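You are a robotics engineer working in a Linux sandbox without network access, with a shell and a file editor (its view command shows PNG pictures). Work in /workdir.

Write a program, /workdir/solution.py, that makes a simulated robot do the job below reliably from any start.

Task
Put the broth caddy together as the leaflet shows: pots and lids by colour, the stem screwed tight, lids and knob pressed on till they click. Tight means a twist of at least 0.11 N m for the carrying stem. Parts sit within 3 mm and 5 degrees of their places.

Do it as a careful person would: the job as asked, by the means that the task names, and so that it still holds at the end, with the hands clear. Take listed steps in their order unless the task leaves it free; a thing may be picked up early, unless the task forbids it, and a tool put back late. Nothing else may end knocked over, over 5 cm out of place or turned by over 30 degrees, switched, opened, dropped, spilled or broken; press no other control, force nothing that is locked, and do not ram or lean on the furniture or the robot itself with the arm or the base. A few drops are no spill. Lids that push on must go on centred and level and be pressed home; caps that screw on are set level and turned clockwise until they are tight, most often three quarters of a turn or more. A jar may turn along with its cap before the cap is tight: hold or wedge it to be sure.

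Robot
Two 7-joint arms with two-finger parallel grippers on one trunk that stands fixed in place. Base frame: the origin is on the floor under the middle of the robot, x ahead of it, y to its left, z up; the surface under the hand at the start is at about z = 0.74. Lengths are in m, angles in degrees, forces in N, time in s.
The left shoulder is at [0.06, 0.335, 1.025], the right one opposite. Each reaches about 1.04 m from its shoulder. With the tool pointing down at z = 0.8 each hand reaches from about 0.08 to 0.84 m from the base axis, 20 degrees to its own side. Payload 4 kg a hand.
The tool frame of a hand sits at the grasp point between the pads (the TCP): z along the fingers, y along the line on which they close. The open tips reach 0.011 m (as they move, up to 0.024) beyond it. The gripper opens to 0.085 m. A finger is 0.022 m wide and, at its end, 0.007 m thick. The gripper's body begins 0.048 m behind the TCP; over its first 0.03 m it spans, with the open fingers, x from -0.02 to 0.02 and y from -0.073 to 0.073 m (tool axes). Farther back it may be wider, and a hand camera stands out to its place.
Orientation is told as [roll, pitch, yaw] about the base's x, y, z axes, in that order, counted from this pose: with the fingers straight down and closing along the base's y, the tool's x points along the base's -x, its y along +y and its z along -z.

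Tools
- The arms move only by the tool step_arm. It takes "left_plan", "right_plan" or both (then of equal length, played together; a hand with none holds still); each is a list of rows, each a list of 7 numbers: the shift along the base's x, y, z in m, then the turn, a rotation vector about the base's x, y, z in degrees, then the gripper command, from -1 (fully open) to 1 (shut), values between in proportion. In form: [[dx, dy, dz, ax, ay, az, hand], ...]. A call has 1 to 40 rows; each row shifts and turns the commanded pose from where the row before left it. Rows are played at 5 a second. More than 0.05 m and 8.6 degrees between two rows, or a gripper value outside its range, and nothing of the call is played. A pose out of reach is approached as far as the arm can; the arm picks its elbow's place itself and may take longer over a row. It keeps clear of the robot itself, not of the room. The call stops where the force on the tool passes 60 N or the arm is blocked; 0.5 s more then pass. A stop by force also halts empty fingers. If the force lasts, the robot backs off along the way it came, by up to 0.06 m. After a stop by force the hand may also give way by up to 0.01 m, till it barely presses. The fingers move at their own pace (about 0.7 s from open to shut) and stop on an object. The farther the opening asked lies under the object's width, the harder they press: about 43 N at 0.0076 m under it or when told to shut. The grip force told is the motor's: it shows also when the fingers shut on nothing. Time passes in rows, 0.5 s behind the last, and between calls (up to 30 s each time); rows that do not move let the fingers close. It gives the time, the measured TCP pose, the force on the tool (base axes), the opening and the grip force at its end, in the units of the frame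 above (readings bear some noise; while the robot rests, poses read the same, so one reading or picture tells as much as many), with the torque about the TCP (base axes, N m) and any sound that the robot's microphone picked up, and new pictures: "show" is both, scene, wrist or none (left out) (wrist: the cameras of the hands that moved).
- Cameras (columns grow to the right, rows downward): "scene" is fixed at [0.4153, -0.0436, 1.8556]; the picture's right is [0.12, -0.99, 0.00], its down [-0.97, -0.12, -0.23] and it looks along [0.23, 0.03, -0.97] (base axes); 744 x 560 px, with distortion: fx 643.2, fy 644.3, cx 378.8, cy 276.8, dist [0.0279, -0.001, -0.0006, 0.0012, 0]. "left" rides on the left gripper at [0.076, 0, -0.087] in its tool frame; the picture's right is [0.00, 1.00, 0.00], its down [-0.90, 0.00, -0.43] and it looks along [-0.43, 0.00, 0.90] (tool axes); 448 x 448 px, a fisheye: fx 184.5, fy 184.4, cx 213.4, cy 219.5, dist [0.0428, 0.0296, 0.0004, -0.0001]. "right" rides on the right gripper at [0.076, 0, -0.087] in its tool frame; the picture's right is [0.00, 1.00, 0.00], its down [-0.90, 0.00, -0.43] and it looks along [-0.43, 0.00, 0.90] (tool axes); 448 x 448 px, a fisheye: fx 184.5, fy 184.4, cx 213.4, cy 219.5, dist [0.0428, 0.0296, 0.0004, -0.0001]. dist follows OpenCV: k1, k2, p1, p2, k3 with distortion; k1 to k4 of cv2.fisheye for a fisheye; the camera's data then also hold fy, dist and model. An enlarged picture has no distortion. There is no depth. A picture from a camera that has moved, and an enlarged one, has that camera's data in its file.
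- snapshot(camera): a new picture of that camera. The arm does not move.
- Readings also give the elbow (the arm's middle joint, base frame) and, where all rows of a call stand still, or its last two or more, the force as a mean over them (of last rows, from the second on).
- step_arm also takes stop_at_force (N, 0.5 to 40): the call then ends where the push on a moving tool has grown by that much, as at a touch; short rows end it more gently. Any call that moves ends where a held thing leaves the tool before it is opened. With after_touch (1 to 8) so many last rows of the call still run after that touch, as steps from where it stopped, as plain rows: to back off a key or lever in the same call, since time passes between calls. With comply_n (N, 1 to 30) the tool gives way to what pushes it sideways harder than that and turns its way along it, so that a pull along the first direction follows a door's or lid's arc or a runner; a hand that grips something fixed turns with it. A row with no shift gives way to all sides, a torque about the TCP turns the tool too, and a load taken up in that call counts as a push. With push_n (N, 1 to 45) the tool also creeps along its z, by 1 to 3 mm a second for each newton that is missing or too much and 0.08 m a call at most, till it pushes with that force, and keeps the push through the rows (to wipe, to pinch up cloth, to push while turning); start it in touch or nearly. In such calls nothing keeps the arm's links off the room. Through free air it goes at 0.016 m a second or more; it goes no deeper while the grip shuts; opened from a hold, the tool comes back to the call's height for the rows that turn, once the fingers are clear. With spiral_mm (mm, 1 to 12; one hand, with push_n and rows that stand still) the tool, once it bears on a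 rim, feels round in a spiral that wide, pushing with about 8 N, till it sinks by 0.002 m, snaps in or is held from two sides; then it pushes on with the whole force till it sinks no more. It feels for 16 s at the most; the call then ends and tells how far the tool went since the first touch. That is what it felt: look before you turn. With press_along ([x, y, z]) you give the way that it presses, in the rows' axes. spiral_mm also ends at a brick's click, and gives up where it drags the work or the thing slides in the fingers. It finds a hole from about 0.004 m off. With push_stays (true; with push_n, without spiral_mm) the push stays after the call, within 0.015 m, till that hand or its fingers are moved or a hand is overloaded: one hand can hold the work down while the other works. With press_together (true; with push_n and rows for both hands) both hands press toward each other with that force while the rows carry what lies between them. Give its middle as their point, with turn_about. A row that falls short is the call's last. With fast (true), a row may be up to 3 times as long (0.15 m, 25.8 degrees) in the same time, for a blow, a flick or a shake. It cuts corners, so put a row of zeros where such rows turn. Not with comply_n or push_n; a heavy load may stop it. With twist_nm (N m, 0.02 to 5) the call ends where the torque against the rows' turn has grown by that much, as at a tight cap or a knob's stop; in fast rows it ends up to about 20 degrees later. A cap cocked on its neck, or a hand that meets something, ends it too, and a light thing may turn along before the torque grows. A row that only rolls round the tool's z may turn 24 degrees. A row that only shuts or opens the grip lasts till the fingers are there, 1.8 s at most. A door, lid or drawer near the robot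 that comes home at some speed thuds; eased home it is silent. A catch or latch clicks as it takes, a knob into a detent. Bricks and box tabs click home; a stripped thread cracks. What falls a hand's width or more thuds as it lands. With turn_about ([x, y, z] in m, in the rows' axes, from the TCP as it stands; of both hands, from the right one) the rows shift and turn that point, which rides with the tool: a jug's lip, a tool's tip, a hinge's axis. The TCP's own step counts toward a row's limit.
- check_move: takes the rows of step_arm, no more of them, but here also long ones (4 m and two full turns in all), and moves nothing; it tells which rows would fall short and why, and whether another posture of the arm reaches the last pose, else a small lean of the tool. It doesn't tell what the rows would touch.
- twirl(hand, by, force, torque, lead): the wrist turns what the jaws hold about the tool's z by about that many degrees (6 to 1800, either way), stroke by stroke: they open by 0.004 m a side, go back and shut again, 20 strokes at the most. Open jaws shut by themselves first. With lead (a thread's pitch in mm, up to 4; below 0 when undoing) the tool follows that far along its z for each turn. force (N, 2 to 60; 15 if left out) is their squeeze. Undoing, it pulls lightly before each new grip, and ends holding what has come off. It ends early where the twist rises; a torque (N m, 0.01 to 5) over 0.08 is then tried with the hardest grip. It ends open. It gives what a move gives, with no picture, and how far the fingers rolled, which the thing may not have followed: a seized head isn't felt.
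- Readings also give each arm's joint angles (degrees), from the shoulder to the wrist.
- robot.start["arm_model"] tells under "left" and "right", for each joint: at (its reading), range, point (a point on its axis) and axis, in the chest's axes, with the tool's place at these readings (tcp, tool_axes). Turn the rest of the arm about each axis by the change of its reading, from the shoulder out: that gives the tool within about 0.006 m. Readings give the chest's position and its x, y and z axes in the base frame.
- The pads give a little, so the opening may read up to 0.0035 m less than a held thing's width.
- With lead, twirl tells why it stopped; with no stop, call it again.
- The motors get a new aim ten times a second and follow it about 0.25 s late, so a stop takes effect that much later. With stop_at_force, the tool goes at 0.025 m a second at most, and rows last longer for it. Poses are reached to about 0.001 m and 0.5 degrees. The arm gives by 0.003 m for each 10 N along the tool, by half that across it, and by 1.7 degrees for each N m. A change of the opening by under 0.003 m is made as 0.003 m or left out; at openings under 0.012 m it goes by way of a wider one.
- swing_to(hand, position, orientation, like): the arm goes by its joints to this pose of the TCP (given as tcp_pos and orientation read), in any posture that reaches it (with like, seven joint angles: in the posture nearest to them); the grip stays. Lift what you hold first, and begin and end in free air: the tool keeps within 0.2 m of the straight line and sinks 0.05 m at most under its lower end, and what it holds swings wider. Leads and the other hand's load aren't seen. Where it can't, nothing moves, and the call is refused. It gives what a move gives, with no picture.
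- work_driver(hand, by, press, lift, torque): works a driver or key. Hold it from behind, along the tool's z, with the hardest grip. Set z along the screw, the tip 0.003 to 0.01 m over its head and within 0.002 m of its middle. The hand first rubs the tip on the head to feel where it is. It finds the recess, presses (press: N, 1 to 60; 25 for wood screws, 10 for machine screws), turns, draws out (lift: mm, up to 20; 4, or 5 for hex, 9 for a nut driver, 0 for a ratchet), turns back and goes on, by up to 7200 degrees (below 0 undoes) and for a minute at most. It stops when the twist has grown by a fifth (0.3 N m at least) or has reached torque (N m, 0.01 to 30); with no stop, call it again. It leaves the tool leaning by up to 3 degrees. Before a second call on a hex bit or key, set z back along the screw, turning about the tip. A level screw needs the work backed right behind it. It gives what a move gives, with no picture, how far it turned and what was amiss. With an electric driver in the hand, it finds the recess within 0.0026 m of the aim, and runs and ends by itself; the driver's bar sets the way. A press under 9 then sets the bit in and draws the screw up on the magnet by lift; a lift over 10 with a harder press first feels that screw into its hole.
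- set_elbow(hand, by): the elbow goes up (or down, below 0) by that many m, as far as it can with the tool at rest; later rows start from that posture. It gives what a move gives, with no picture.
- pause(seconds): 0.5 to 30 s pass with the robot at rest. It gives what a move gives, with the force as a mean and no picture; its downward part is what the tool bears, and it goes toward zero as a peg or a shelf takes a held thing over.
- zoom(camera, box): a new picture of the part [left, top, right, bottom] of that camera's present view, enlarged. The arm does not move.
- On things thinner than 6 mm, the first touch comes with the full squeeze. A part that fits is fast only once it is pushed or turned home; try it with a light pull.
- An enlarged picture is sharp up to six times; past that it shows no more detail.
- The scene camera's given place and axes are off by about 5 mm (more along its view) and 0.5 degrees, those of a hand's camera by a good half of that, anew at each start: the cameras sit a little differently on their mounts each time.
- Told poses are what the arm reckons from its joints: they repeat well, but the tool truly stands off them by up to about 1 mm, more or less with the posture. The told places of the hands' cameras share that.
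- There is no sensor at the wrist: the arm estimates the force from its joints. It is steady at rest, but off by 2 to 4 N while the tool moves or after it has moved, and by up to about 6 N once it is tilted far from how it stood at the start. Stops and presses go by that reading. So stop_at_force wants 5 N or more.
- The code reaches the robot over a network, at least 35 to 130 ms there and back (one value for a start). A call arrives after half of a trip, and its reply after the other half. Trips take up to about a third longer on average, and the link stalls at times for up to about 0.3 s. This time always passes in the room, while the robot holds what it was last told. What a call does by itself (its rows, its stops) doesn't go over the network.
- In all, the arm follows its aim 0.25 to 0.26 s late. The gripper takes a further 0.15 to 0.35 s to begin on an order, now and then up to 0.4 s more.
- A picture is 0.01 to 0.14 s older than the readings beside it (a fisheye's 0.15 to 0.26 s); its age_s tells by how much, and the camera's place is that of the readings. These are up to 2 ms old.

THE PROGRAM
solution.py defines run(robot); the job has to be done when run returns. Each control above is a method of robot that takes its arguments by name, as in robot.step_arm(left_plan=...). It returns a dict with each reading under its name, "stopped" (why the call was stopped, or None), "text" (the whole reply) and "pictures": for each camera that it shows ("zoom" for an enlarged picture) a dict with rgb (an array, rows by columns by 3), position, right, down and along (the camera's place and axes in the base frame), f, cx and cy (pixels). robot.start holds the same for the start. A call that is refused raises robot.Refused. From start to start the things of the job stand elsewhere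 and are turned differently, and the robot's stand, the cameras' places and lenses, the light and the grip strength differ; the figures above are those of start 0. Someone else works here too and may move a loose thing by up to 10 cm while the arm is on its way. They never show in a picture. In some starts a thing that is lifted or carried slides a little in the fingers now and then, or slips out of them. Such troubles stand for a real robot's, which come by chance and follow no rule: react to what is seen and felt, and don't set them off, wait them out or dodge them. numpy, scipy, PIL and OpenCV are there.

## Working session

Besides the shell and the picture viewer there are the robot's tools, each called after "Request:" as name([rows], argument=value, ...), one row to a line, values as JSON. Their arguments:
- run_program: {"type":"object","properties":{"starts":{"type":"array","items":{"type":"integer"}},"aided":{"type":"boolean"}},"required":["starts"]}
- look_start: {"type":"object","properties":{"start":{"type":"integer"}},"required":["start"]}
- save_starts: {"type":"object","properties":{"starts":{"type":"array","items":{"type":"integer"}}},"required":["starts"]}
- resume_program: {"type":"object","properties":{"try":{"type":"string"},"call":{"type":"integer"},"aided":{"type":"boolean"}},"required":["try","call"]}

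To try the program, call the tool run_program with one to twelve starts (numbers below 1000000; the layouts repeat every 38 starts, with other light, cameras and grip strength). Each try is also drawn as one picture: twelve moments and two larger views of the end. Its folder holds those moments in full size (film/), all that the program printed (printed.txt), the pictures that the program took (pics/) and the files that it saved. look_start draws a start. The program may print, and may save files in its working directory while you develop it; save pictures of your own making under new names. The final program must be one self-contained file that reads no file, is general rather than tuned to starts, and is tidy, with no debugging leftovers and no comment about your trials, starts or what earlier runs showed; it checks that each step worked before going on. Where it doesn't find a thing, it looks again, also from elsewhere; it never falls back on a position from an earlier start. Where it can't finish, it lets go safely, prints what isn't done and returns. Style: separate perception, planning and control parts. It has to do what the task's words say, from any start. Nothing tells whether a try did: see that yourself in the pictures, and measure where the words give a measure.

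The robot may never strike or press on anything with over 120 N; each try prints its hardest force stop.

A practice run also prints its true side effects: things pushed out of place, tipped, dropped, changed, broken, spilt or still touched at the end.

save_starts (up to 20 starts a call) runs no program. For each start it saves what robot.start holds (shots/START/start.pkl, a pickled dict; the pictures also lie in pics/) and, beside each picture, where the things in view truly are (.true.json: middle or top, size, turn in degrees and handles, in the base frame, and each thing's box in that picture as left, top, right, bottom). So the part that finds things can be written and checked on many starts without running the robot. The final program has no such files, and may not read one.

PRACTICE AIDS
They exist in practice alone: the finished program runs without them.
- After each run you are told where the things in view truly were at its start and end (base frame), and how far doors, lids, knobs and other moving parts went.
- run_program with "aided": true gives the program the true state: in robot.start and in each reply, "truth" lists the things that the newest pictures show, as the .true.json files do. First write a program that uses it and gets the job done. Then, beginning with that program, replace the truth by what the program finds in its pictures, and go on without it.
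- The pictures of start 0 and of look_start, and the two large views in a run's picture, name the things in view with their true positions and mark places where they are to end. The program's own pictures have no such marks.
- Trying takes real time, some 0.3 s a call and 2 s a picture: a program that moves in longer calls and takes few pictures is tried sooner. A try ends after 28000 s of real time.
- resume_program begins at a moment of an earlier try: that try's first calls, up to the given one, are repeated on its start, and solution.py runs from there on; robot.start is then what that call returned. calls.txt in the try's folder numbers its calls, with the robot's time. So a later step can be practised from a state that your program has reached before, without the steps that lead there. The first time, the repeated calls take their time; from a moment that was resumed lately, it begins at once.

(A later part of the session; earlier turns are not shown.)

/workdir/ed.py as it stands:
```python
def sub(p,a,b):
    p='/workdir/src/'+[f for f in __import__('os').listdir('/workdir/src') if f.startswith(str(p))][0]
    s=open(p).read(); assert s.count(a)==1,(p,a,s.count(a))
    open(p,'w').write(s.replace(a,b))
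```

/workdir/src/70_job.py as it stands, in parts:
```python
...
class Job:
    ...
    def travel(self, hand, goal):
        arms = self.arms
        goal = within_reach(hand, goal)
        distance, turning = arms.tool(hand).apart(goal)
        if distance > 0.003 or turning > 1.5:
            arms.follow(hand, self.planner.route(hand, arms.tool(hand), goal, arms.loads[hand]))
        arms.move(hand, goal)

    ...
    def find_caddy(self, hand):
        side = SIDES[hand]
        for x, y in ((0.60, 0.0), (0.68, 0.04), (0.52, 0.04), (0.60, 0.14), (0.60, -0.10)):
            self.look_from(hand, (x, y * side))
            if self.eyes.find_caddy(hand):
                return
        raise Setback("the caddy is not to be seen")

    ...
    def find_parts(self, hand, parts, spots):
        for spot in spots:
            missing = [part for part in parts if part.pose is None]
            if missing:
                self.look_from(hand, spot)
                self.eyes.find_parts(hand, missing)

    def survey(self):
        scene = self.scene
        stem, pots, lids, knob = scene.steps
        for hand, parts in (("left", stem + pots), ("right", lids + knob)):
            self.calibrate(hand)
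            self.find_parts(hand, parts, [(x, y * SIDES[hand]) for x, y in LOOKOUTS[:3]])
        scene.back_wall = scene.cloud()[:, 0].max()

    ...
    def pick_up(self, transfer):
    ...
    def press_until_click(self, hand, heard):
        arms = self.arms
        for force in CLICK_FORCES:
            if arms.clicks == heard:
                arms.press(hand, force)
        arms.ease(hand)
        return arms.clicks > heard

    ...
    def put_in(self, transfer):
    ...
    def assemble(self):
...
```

```bash
cd /workdir && cat src/50_planning.py; cat build.py dev/tail.py
```

```text
# ======================================================================================
# Planning: reach, grasps and routes
# ======================================================================================

SHOULDERS = {hand: np.array([0.06, 0.335 * side, 1.025]) for hand, side in SIDES.items()}
UPPER_ARM, FOREARM, WRIST_TO_TCP = 0.4208, 0.3143, 0.31
WORKING_STRETCH = 0.718  # shoulder to wrist, where the hand touches things
UTMOST_STRETCH = 0.728
FINGER_ROOM = 0.016  # how much wider than a part the fingers are when they come
STANDOFF = 0.07  # how far from a part the hand stops to look at it
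SPINS = np.array([turn_z(spin) for spin in range(0, 360, 10)])


def posture(hand, places, turns):
    """For tool poses: the arm's stretch, the wrist's bend, and its roll from mid range."""
    fingers = turns[..., 2]
    arm = places - WRIST_TO_TCP * fingers - SHOULDERS[hand]
    stretch = np.linalg.norm(arm, axis=-1, keepdims=True)
    along = arm / stretch
    up = unit(UP - along * along[..., 2:])
    elbow_way = unit(up + 0.27 * SIDES[hand] * np.cross(up, along))
    ahead = (UPPER_ARM ** 2 - FOREARM ** 2 + stretch ** 2) / (2 * stretch)
    elbow = ahead * along + np.sqrt(np.maximum(UPPER_ARM ** 2 - ahead ** 2, 0)) * elbow_way
    x, y, z = np.moveaxis(np.einsum("...ji,...j->...i", turns, unit(arm - elbow)), -1, 0)
    return stretch[..., 0], np.degrees(np.arccos(z.clip(-1, 1))), np.degrees(np.arctan2(y, x))


def stacked(poses):
    return np.array([pose.p for pose in poses]), np.array([pose.R for pose in poses])


def stretch_of(hand, tool):
    return norm(tool.backed(WRIST_TO_TCP).p - SHOULDERS[hand])


def within_reach(hand, tool):
    """The pose, drawn level toward the shoulder as far as that is needed to reach it."""
    arm = tool.backed(WRIST_TO_TCP).p - SHOULDERS[hand]
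    excess = norm(arm[:2]) - np.sqrt(UTMOST_STRETCH ** 2 - arm[2] ** 2)
    return tool.shifted(-max(excess, 0) * unit(arm * [1, 1, 0]))


def looking_at(hand, spot, height, yaw):
    """A pose above a spot, leaning back as far as it has to for the arm to get there."""
    toward = azimuth(SHOULDERS[hand] - [*spot[:2], 0])
    for tilt in range(0, 25, 2):
        pose = Pose.of_tool([*spot[:2], height], yaw, leaning(tilt, toward))
        if stretch_of(hand, pose) < WORKING_STRETCH:
            break
    return within_reach(hand, pose)


def parking(hand):
    return Pose.of_tool([0.46, 0.44 * SIDES[hand], 0.97], 90 * SIDES[hand])


def sweep(hand, start, goal):
    """Closely spaced poses from start to goal, within reach and the way round the wrist can go."""
    (lean, yaw), (end_lean, end_yaw) = start.lean_and_yaw(), goal.lean_and_yaw()

    def between(yawing):
        turning = np.hypot(np.degrees(norm(end_lean - lean)), yawing)
        count = int(max(norm(goal.p - start.p) / 0.01, turning / 2)) + 2
        poses = [Pose(start.p + t * (goal.p - start.p),
                      turn(lean + t * (end_lean - lean)) @ turn_z(yaw + t * yawing) @ TOOL_DOWN)
                 for t in np.linspace(0, 1, count)]
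        return [within_reach(hand, pose) for pose in poses]

    def most_roll(poses):
        return np.abs(np.unwrap(posture(hand, *stacked(poses))[2], period=360)).max()

    short = wrap(end_yaw - yaw)
    if abs(short) < 15:
        return between(short)
    return min(between(short), between(short - 360 * np.sign(short)), key=most_roll)


@dataclass
class Grasp:
    """A part between the fingers; `held` is its pose in the tool frame."""

    part: Part
    held: Pose
    width: float
    cost: float

    @property
    def opening(self):
        return self.width + FINGER_ROOM


def grasps_of(part, most_slant, least_depth=0.0):
    """Grasps across the part's axis, the straight and deep ones first."""
    grasps = []
    slants = [slant for slant in np.arange(-172.5, 181, 7.5) if abs(slant) <= most_slant]
    for rank, (width, height, depths) in enumerate(part.kind.grips):
        for slant, depth in itertools.product(slants, depths):
            axis = leaning(180 - slant, 0)
            crossing = UP * (tip_reach(width) - depth)
            held = Pose.of_part(crossing + axis * (part.shape.height / 2 - height), axis)
            clear = hand_gap(width + 0.004, held.to_world(part.shape.skin)) > 0.0012
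            if clear and depth >= least_depth:
                cost = (slant / 25) ** 2 + 4 * (1 - depth / depths[0]) ** 2 + rank
                grasps.append(Grasp(part, held, width, cost))
    return sorted(grasps, key=lambda grasp: grasp.cost)


@dataclass
class Stance:
    """A tool pose at which the hand works, and how much speaks against it."""

    tool: Pose
    cost: float


def turning_costs(turns, now):
    return np.sqrt(np.maximum(3 - np.sum(turns * now.R, axis=(1, 2)), 0)) / 2


@dataclass
class Room:
    """What a hand has to keep clear of."""

    cloud: np.ndarray
    floor: float
    back_wall: float

    def awkwardness(self, hand, places, turns, openings):
        """For tool poses, what posture, floor and back wall hold against them; inf if barred."""
        stretch, bend, roll = posture(hand, places, turns)
        corners = np.concatenate([hand_corners(opening) for opening in openings])
        low = places[:, 2] + np.min(turns[:, 2] @ corners.T, axis=1)
        outward = np.array([1, 0, -0.5])  # the leaflet behind the parts leans back
        overhang = ((places - TABLE_Z * UP) @ outward - self.back_wall
                    + np.max(outward @ turns @ corners.T, axis=1))
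        wrists = places - WRIST_TO_TCP * turns[:, :, 2]
        lean = np.degrees(np.arccos(-turns[:, 2, 2].clip(-1, 1)))
        possible = ((stretch < WORKING_STRETCH) & (stretch > 0.36) & (bend > 25) & (bend < 112)
                    & (lean < 62) & (np.abs(roll) < 155) & (low > self.floor + 0.002)
                    & (overhang < 0.025) & (wrists[:, 1] * SIDES[hand] > -0.2)
                    & (wrists[:, 0] > 0.25))
        strain = ((lean / 40) ** 2 + (roll / 150) ** 4 + ramp(stretch, 0.69, 0.72) ** 2
                  + ramp(stretch, 0.5, 0.36) + 2 * ramp(bend, 45, 25) + ramp(bend, 95, 112))
        closeness = (6 * ramp(overhang, -0.005, 0.025) ** 2 + ramp(low - self.floor, 0.004, 0.002)
                     + 10 * ((low < BOARD_Z + 0.002) & (places[:, 0] > BOARDS_FROM_X)))
        return np.where(possible, strain + closeness, np.inf)

    def best_stance(self, hand, places, turns, openings, costs=0.0, bound=np.inf):
        """The best of these tool poses for a hand with these openings, if it beats the bound."""
        costs = costs + self.awkwardness(hand, places, turns, openings)
        best = None
        for i in np.argsort(costs, kind="stable"):
            if costs[i] >= bound:
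                break
            tool = Pose(places[i], turns[i])
            gap = hand_gap(max(openings), tool.to_local(self.cloud))
            cost = costs[i] + 8 * ramp(gap, 0.014, 0.002) ** 2
            if gap > 0.002 and cost < bound:
                best, bound = Stance(tool, cost), cost
        return best

    def best_hold(self, hand, grasp, pose, now=None, bound=np.inf):
        """The best tool pose that has the part at this pose, turned anyhow about its own axis.

        `now` is the tool's present pose, if it is better not to turn far from that.
        """
        tool, spins = grasp.held.inverse(), pose.R @ SPINS
        places, turns = pose.p + spins @ tool.p, spins @ tool.R
        costs = 0.0 if now is None else turning_costs(turns, now)
        return self.best_stance(hand, places, turns, (grasp.width, grasp.opening), costs, bound)

    def best_touch(self, hand, point, now):
        """The best tool pose that has the shut finger tips on a point."""
        toward = azimuth(SHOULDERS[hand] - point)
        turns = np.array([Pose.of_tool(point, yaw, leaning(lean, toward)).R
                          for lean in range(0, 29, 4) for yaw in range(0, 360, 15)])
        places = point + UP * np.max(-turns[:, 2] @ hand_corners(SHUT).T, axis=1)[:, None]
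        places[:, :2] -= tip_reach(SHUT) * turns[:, :2, 2]
        return self.best_stance(hand, places, turns, (SHUT,), turning_costs(turns, now))


@dataclass
class Transfer:
    """How one hand takes a part from where it lies to `goal`; to its seat if that is None."""

    hand: str
    grasp: Grasp
    pick: Pose
    place: Pose
    goal: Pose
    cost: float


class Planner:
    """Works out from the scene where the hands have to be; it moves nothing."""

    def __init__(self, scene):
        self.scene = scene

    def room(self, part, floor):
        wall = max(self.scene.back_wall, self.scene.caddy.p[0] + CADDY_RADIUS)
        if part.pose is not None:
            wall = max(wall, part.pose.to_world(part.shape.skin)[:, 0].max())
        return Room(self.scene.cloud(but=part), floor, wall)

    def route(self, hand, start, goal, load=None):
        """Legs of poses from start to goal: up, across above everything, and down."""
        if level_distance(start.p, goal.p) < 0.025 and start.apart(goal)[1] < 15:
            return [sweep(hand, start, goal)]
        underside = hand_corners(0.03)
        if load:
            underside = np.concatenate([underside, load.held.to_world(load.part.shape.skin)])
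        top = np.max(self.scene.cloud()[:, 2], initial=BOARD_Z + POT.height) + 0.025
        across = [pose.raised(max(0.0, top - pose.to_world(underside)[:, 2].min()))
                  for pose in sweep(hand, start, goal)]
        return [sweep(hand, start, across[0]), [within_reach(hand, pose) for pose in across],
                sweep(hand, across[-1], goal)]

    # ---- carrying parts

    def transfer(self, part, tools):
        """Straight to the part's seat if that can be done, else to a better start on the strip.

        `tools` are the present poses of the hands. Gives None if no hand can get at the part.
        """
        kind, tilt = part.kind, part.pose.tilt
        if tilt <= kind.direct_tilt:
            hands = [self.screwing_hand()] if part.shape is STEM else list(SIDES)
            grasps = [grasp for grasp in grasps_of(part, kind.grip_slant, 0.005)
                      if grasp.width == kind.grips[0][0]]
            goals = {hand: [self.scene.seat(part)] for hand in hands}
            best = self.cheapest(part, grasps, goals, CADDY_TOP_Z, tools)
            if best:
                best.goal = None
                return best
        grasps = grasps_of(part, 180)
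        for new_tilt in kind.drop_tilts:
            if tilt - 110 < new_tilt < tilt + 20:
                goals = {hand: self.free_places(part, hand, new_tilt) for hand in SIDES}
                best = self.cheapest(part, grasps, goals, TABLE_Z, tools)
                if best:
                    return best
        return None

    def cheapest(self, part, grasps, goals, floor, tools):
        """The best transfer with one of these grasps to one of each hand's goals, or None."""
        here, there = self.room(part, part.floor), self.room(part, floor)
        best, bound = None, np.inf
        for grasp, hand in itertools.product(grasps, goals):
            spent = grasp.cost + 2 * ramp(part.pose.p[1] * SIDES[hand], 0.05, -0.1)
            if spent >= bound:
                continue
            pick = here.best_hold(hand, grasp, part.pose, tools[hand], bound - spent)
            for goal in goals[hand] if pick else ():
                place = there.best_hold(hand, grasp, goal, None, bound - spent - pick.cost)
                if place:
                    bound = spent + pick.cost + place.cost
                    best = Transfer(hand, grasp, pick.tool, place.tool, goal, bound)
        return best

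    def free_places(self, part, hand, tilt):
        """Poses on the free strip at this tilt, clear of everything else."""
        side, cloud = SIDES[hand], self.scene.cloud(but=part)
        axis = leaning(tilt, 70 * side)
        height = TABLE_Z + part.shape.depth_below_middle(axis)
        poses = [Pose.of_part([FREE_STRIP_X, y * side, height], axis)
                 for y in (-0.08, 0.0, 0.08, 0.16, 0.24)]
        return [pose for pose in poses if np.hypot(*(cloud - pose.p).T[:2]).min() > 0.07][:3]

    def seating(self, hand, grasp, seat, now):
        """The tool pose that has the held part on its seat."""
        stance = self.room(grasp.part, CADDY_TOP_Z).best_hold(hand, grasp, seat, now)
        if stance is None:
            raise Setback("it can't be put in as it sits in the fingers")
        return stance.tool

    def putting_down(self, hand, grasp):
        """A tool pose and a part pose to set the load on the strip, as upright as can be."""
        room = self.room(grasp.part, TABLE_Z)
        for tilt in (*grasp.part.kind.drop_tilts, 30, 60, 120):
            for goal in self.free_places(grasp.part, hand, tilt):
                stance = room.best_hold(hand, grasp, goal)
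                if stance:
                    return stance.tool, goal
        raise Setback("there is no room to put it down")

    def nudging(self, part, hand, now):
        """A tool pose beside a part and a way to push it: from the caddy, else to the strip."""
        middle, skin = part.pose.p, part.pose.to_world(part.shape.skin)
        at_caddy = level_distance(middle, self.scene.caddy.p) < CADDY_RADIUS + 0.04
        wanted = azimuth(middle - self.scene.caddy.p if at_caddy else [FREE_STRIP_X - middle[0], 0])
        room = self.room(part, part.floor)
        room.cloud = np.concatenate([room.cloud, skin])
        for swing, rise in itertools.product((0, 40, -40, 80, -80), (-0.004, 0.006)):
            way = heading(wanted + swing)
            behind = middle - (np.max((middle - skin) @ way) + 0.016) * way
            stance = room.best_touch(hand, behind + rise * UP, now)
            if stance:
                return stance.tool, way
        raise Setback("no hand can get at it")

    # ---- screwing

    def screwing_hand(self):
        above = Pose.of_tool(self.scene.caddy.p, 0)
        return min(SIDES, key=lambda hand: stretch_of(hand, above))

    def caddy_pull(self):
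        """How far the caddy has to come toward the robot for the wrist to stand above its stud."""
        stem, hand = self.scene.stem, self.screwing_hand()
        upright = self.scene.seat(stem) @ grasps_of(stem, 0)[0].held.inverse()
        for pull in np.arange(0, 0.15, 0.002):
            if stretch_of(hand, upright.shifted([-pull, 0, 0])) < WORKING_STRETCH - 0.001:
                break
        return pull

    def pulling(self, hand, now):
        """A tool pose that has the shut finger tips in the caddy's nearest hole."""
        caddy = self.scene.caddy
        hole = min(caddy.to_world(RINGS), key=lambda middle: middle[0])
        room = Room(self.scene.cloud(caddy=False), TABLE_Z, caddy.p[0] + CADDY_RADIUS)
        stance = room.best_touch(hand, hole - 0.012 * UP, now)
        if stance is None:
            raise Setback("the finger tips can't get into the caddy")
        return stance.tool

    def bracing(self, hand, screwing):
        """Where shut fingers can hold the caddy down, clear of the other hand as that turns."""
        caddy = self.scene.caddy
        swept = revolved([(norm(np.abs(box[:, :2]).max(axis=0)) - 0.005, z)
                          for box in hand_boxes(0.04)
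                          for z in np.arange(box[0, 2], box[1, 2] + 0.005, 0.012)])
        cloud = np.concatenate([self.scene.cloud(but=self.scene.stem, caddy=False),
                                screwing.to_world(swept)])
        tips, tools = hand_corners(SHUT), []
        for gap, lean, swing, yaw in itertools.product(range(5), (28, 36, 44), (-30, 0, 30),
                                                       range(0, 360, 30)):
            outward = azimuth(caddy.R[:, 0]) + 72 * gap + 36
            tool = Pose.of_tool(np.zeros(3), yaw, leaning(lean, outward + swing))
            corners = tool.to_world(tips[tips[:, 2] > 0.02])
            contact = corners[corners[:, 2] < corners[:, 2].min() + 0.0005].mean(axis=0)
            tools.append(tool.shifted(caddy.p + 0.09 * heading(outward) - contact))
        places, turns = stacked(tools)
        off_side = 4 * ramp(-turns[:, 1, 2] * SIDES[hand], 0.4, -0.2)
        room = Room(cloud, CADDY_TOP_Z - 0.007, caddy.p[0] + CADDY_RADIUS)
        stance = room.best_stance(hand, places, turns, (SHUT,), off_side)
        if stance is None:
            raise Setback("the other hand can't get at the caddy to hold it")
        return stance.tool


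"""build.py [final | dev [RUNDIR CALL]]"""
import os,sys,glob,pickle,zlib,base64
src=''.join(open(f).read() for f in sorted(glob.glob('/workdir/src/*.py'))).rstrip('\n')+'\n'
if sys.argv[1]=='dev':
    res=None
    if len(sys.argv)>2:
        ck=pickle.load(open(f'/workdir/runs/{sys.argv[2]}/log.pkl','rb'))['ckpt']; n=int(sys.argv[3])
        res=(n,base64.b64encode(zlib.compress(pickle.dumps(ck[n]))).decode())
    src+=f"\n_RESUME={res!r}\n_ONLY=None\n_DROP={os.environ.get('DROP','None')}\n"+open('/workdir/dev/tail.py').read()
compile(src,'solution.py','exec')
open('/workdir/solution.py','w').write(src); print(len(src.splitlines()),'lines')


# ---------------------------------------------------------------- development wrapper
import pickle as _pk, time as _time, traceback as _tb, builtins as _bi, base64 as _b64, zlib as _zl
np.set_printoptions(precision=4, suppress=True, linewidth=200)
_D = dict(n=0, t=0.0, truth={}, views=[], depth=0, label='', cpu=0.0)
_LOG = open('log.txt', 'w')
_KNOWN = ('time_s', 'left_', 'right_', 'chest', 'left joints', 'right joints', 'taken', 'truth')
def _log(*a):
    _LOG.write(f"{_D['n']:4d} {_D['t']:6.1f} " + ' ' * _D['depth'] + ' '.join(str(x) for x in a) + '\n'); _LOG.flush()
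def print(*a):
    _log('PRINT', *a)
    if a[0].startswith(('Not done', 'The caddy')): _bi.print(*a)
def _tname(p):
    return {'pot': f'{p.colour} broth pot', 'lid': f'{p.colour} pot lid', 'stem': 'carrying stem', 'knob': 'carrying knob'}[p.kind.name]
def _err(name, pose, dz=0.0):
    if pose is None: return 'None' + (f" TRUE {_D['truth'][name]['centre']}" if name in _D['truth'] else '')
    s = f"{pose.p} tilt {pose.tilt:.1f}@{azimuth(pose.axis):.0f}"
    t = _D['truth'].get(name)
    if t: s += f" ERR {np.round((pose.p - t['centre'] - dz * UP) * 1000, 1)} truetilt {t['tilt']} yaw {t['yaw']}"
    return s
def _maybe_drop(k):
    """Test rig: opens the fingers once for each part somewhere on its way to the caddy."""
    h = 'left' if 'left_plan' in k else 'right'; rows = k[h + '_plan']; job = _D['job']; load = job.arms.loads[h]
    if not load or _D['label'] != 'put_in' or len(k) > 1 or len(rows) < 9 or load.part.name in _D.setdefault('dropped', set()): return
    rng = _D.setdefault('rng', np.random.default_rng(int(job.scene.caddy.p[0] * 1e6)))
    _D['dropped'].add(load.part.name)
    if rng.random() > _DROP['share']: return
    cut = int(round(rng.uniform(*_DROP['span']) * len(rows)))
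    head, tail = rows[:cut], [list(r) for r in (rows[cut:] + [[0.0] * 7] * 9)[:8]]
    if rng.random() < _DROP['tilt']:
        way = heading(rng.uniform(0, 360)) * 8.0; n = int(rng.integers(3, 7))
        head = head + [[0, 0, 0.005, *way, 1.0]] * n
    for i, r in enumerate(tail):
        r[6] = 1 - 2 * min(OPEN, load.width + 0.02) / OPEN if i < 3 else 1.0
        if i > 3 or r[2] < 0: r[:6] = [0.0] * 6
    k[h + '_plan'] = [[float(x) for x in r] for r in head + tail]
    _log('DROP', load.part.name, cut, 'of', len(rows), 'tilted' if len(head) > cut else '')
class _Spy:
    def __init__(self, robot):
        self._r = robot; self.Refused = robot.Refused; self.start = robot.start
    def __getattr__(self, name):
        def f(**k):
            if _DROP and name == 'step_arm': _maybe_drop(k)
            try: r = getattr(self._r, name)(**k)
            except self._r.Refused as e:
                _log('REFUSED', name, e); raise
            _D['n'] += 1; _D['t'] = r.get('time_s', _D['t'])
            tr = r.get('truth')
            if tr:
                for t in (tr['things'] if isinstance(tr, dict) else tr): _D['truth'][t['name']] = t
            if name in ('snapshot', 'zoom'): return r
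            h = k.get('hand') or ('left' if 'left_plan' in k else 'right')
            rows = k.get(h + '_plan', [])
            opts = {a: b for a, b in k.items() if not a.endswith('_plan') and a not in ('hand', 'press_along')}
            extra = [l for l in r['text'].splitlines() if l.strip() and not l.startswith(_KNOWN) and not l.startswith('stopped')]
            _log(f"  .{name[:5]} {h[0].upper()} {len(rows)}r {opts or ''} -> {np.array(r[h + '_tcp_pos'])} {r[h + '_orientation']} F{r[h + '_ft_force']} w{r[h + '_width']}",
                 f"STOP[{r['stopped']}]" if r['stopped'] else '', ' | '.join(extra)[:400])
            return r
        return f
def _trace(cls, name, before=None, after=None):
    old = getattr(cls, name)
    def new(self, *a, **k):
        if before: _log('>', name, before(self, *a, **k))
        _D['depth'] += 1; label, _D['label'] = _D['label'], name; c = _time.process_time()
        try: r = old(self, *a, **k)
        except Setback as e:
            _D['depth'] -= 1; _log('! ', name, e); raise
        finally: _D['label'] = label
        _D['depth'] -= 1
        if after: _log('<', name, after(self, r, *a, **k), f'cpu {_time.process_time() - c:.1f}')
        return r
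    setattr(cls, name, new)
_view = Eyes.view
def _view2(self, hand, picture):
    _D['views'].append(dict(n=_D['n'], hand=hand, label=_D['label'], png=cv2.imencode('.png', np.asarray(picture['rgb']))[1].tobytes(),
        pic={k: v for k, v in picture.items() if k != 'rgb'}, state={k: v for k, v in self.arms.readings.items() if k.startswith(('left_', 'right_'))},
        mount=(self.mounts[hand].p, self.mounts[hand].R), cast=self.casts[hand], truth=dict(_D['truth']), scene=_dump_scene(self.scene, self.arms)))
    return _view(self, hand, picture)
Eyes.view = _view2
def _pp(p): return None if p is None else (p.p, p.R)
def _dump_scene(sc, arms):
    return dict(caddy=_pp(sc.caddy), ring_of=dict(sc.ring_of), back_wall=sc.back_wall,
        parts={p.name: {k: (_pp(v) if isinstance(v, Pose) else v) for k, v in vars(p).items() if k not in ('kind', 'shape')} for p in sc.parts},
        loads={h: l and (l.part.name, _pp(l.held), l.width) for h, l in arms.loads.items()})
_fit = fit_pose
def fit_pose(*a, **k):
    _D['fit'] = r = _fit(*a, **k); return r
def _keep(name):
    old = globals()[name]
    def new(*a, **k):
        r = old(*a, **k)
        if r is not None: _D['fit'] = r
        return r
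    globals()[name] = new
_keep('search_part'); _keep('search_held')
def _fs(): f = _D.get('fit'); return f and f"sup {f.support:.2f} vis {f.visible:.2f}"
_trace(Eyes, 'find_caddy', None, lambda s, r, *a: f"{r} {_err('broth caddy', s.scene.caddy, .007)} {_fs()}")
_trace(Eyes, 'track_caddy', None, lambda s, r, *a: f"{r} {_err('broth caddy', s.scene.caddy, .007)} az {azimuth(s.scene.caddy.R[:, 0]):.1f} z {_D['fit'].pose.p[2]:.4f} {_fs()}")
_trace(Eyes, 'track_part', None, lambda s, r, h, p, spot, *a: f"{p.name} {_err(_tname(p), p.pose)} {_fs()}")
_trace(Eyes, 'find_parts', lambda s, h, ps: [p.name for p in ps], lambda s, r, h, ps: f"missing {[p.name for p in ps if p.pose is None]}")
_trace(Eyes, 'measure_load', None, lambda s, r, h: (lambda l: f"held {l.held.p} {l.held.axis} -> {_err(_tname(l.part), s.arms.tool(h) @ l.held)} {_fs()}")(s.arms.loads[h]))
_trace(Eyes, 'measure_seat', None, lambda s, r, h, p: f"{r.p} (nominal {s.scene.seat(p).p}) {_fs()}")
_trace(Eyes, 'is_home', None, lambda s, r, h, p: f"{r} {p.name} {_err(_tname(p), _D['fit'].pose)} seat {s.scene.seat(p).p} {_fs()}")
_trace(Planner, 'transfer', None, lambda s, r, p, *a, **k: r and f"{p.name} {r.hand} held {r.grasp.held.p} slant {angle(r.grasp.held.axis, -UP):.0f} pick {r.pick.p} lean {180 - r.pick.tilt:.0f} yaw {r.pick.lean_and_yaw()[1]:.0f} place {r.place.p} lean {180 - r.place.tilt:.0f} yaw {r.place.lean_and_yaw()[1]:.0f} goal {r.goal and round(r.goal.tilt)} cost {r.cost:.1f}")
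_trace(Job, 'calibrate', lambda s, h: h, lambda s, r, h: f"{s.eyes.mounts[h].p} {np.degrees(turn_of(s.eyes.mounts[h].R))} caddy {_err('broth caddy', s.scene.caddy, .007)}")
for _n in ('pick_up', 'put_down', 'put_in', 'lower_in', 'press_until_click', 'screw_tight', 'pull_caddy', 'find_again', 'let_go', 'approach', 'make_room', 'confirm', 'nudge'):
    if hasattr(Job, _n): _trace(Job, _n, lambda s, *a, **k: [x.p if isinstance(x, Pose) else x.name if isinstance(x, Part) else x for x in a if not isinstance(x, (Transfer, Grasp))])
_advance = Job.advance
def _advance2(self, part):
    e = self.eyes
    _D.setdefault('ckpt', {})[_D['n']] = dict(scene=_dump_scene(self.scene, self.arms), mounts={h: _pp(m) for h, m in e.mounts.items()}, casts=dict(e.casts),
        lenses={h: dict(vars(l)) for h, l in e.lenses.items()}, brackets={h: _pp(b) for h, b in e.brackets.items()}, openings=dict(self.arms.openings))
    _log('==== advance', part.name)
    if _DROP and part.goes >= _DROP['goes']:
        _log('PRINT GIVEN UP', part.name, _D['truth'].get(_tname(part))); _bi.print('given up', part.name); part.done = True; return
    _advance(self, part)
Job.advance = _advance2
def _restore(job, c):
    sc, e = job.scene, job.eyes
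    sc.caddy, sc.ring_of, sc.back_wall = Pose(*c['scene']['caddy']), c['scene']['ring_of'], c['scene']['back_wall']
    for p in sc.parts:
        for k, v in c['scene']['parts'][p.name].items(): setattr(p, k, Pose(*v) if isinstance(v, tuple) else v)
    e.mounts = {h: Pose(*m) for h, m in c['mounts'].items()}; e.casts = c['casts']; e.brackets = {h: Pose(*m) for h, m in c['brackets'].items()}
    for h, l in c['lenses'].items():
        e.lenses[h] = Lens.__new__(Lens); vars(e.lenses[h]).update(l)
    job.arms.openings = c['openings']; job.survey = lambda: None
def run(robot):
    try:
        job = _D['job'] = Job(_Spy(robot))
        if _RESUME:
            _D['n'] = _RESUME[0]; _restore(job, _pk.loads(_zl.decompress(_b64.b64decode(_RESUME[1]))))
        if _ONLY: job.scene.steps = job.scene.steps[:_ONLY] if not _RESUME else job.scene.steps[:_ONLY]
        job.run()
    except Exception:
        _log(_tb.format_exc()); _bi.print(_tb.format_exc()[-700:])
    finally:
        _log('END cpu', _time.process_time())
        _pk.dump(dict(views=_D['views'], ckpt=_D.get('ckpt', {})), open('log.pkl', 'wb'))
```

```bash
cd /workdir && cat > /tmp/e.py <<'EOF'
from ed import sub
sub(70,'''class Job:
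    def __init__''','''class Job:
    """The steps of the leaflet, each checked, and what to do when one goes wrong."""

    def __init__''')
sub(70,'''    def travel(self, hand, goal):
''','''    def travel(self, hand, goal):
        """Takes the hand to a pose by a route above everything on the table."""
''')
sub(70,'''    def find_caddy(self, hand):
''','''    def find_caddy(self, hand):
        """Looks for the caddy from one place after another."""
''')
sub(70,'''    def find_parts(self, hand, parts, spots):
''','''    def find_parts(self, hand, parts, spots):
        """Looks from above each spot in turn until all of these parts are found."""
''')
sub(70,'''    def survey(self):
''','''    def survey(self):
        """Calibrates both cameras and finds the parts on each hand's side."""
''')
sub(70,'''    def pick_up(self, transfer):
''','''    def pick_up(self, transfer):
        """Feels its way down round the part, checks the grip by its width, and lifts."""
''')
sub(70,'''    def press_until_click(self, hand, heard):
''','''    def press_until_click(self, hand, heard):
        """Presses harder and harder until there are more clicks than `heard`; true if so."""
''')
sub(70,'''    def put_in(self, transfer):
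''','''    def put_in(self, transfer):
        """Seats the held part, screws or presses it home, lets go and looks at the result."""
''')
sub(70,'''    def assemble(self):
''','''    def assemble(self):
        """Works through the parts in order, until all are home or one has used up its goes."""
''')
EOF
python /tmp/e.py && python -m pyflakes src/70_job.py 2>/dev/null | head -3; python build.py final && python -m pyflakes solution.py; python build.py dev; cat summ.py; ls runs | tail -30
```

```text
2040 lines
2183 lines
import sys,glob,re,collections
for d in sorted(glob.glob(f'/workdir/runs/{int(sys.argv[1]):03d}_start*'),key=lambda d:int(d.split('start')[1])):
    try: L=open(d+'/log.txt').read().splitlines()
    except Exception: print(d,'no log'); continue
    print('==',d.split('/')[-1], 'spirals',sum('spiral_mm' in l for l in L), 'snaps',[ (re.search(r"push_n': (\d+)",l) or [0,'feel'])[1] for l in L if 'heard: snap' in l], 'other sounds',[(l.split()[0],l.split('heard:')[1][:20]) for l in L if 'heard' in l and 'heard: snap' not in l])
    prev=None;k=0
    for l in L:
        if ' PRINT ' in l or 'Traceback' in l or 'REFUSED' in l or 'Error' in l:
            m=l.split('PRINT')[-1][:110]
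            if m!=prev: print('   ',l.split()[0],m)
            prev=m
008_start69
009_start32
010_start2
010_start21
010_start32
011_start0
011_start1
011_start13
011_start16
011_start27
011_start28
011_start3
011_start31
012_start10
012_start11
012_start12
012_start14
012_start15
012_start17
012_start18
012_start19
012_start6
012_start7
012_start8
012_start9
013_start20
013_start22
013_start23
013_start24
014_start20
python3.13: No module named pyflakes
```

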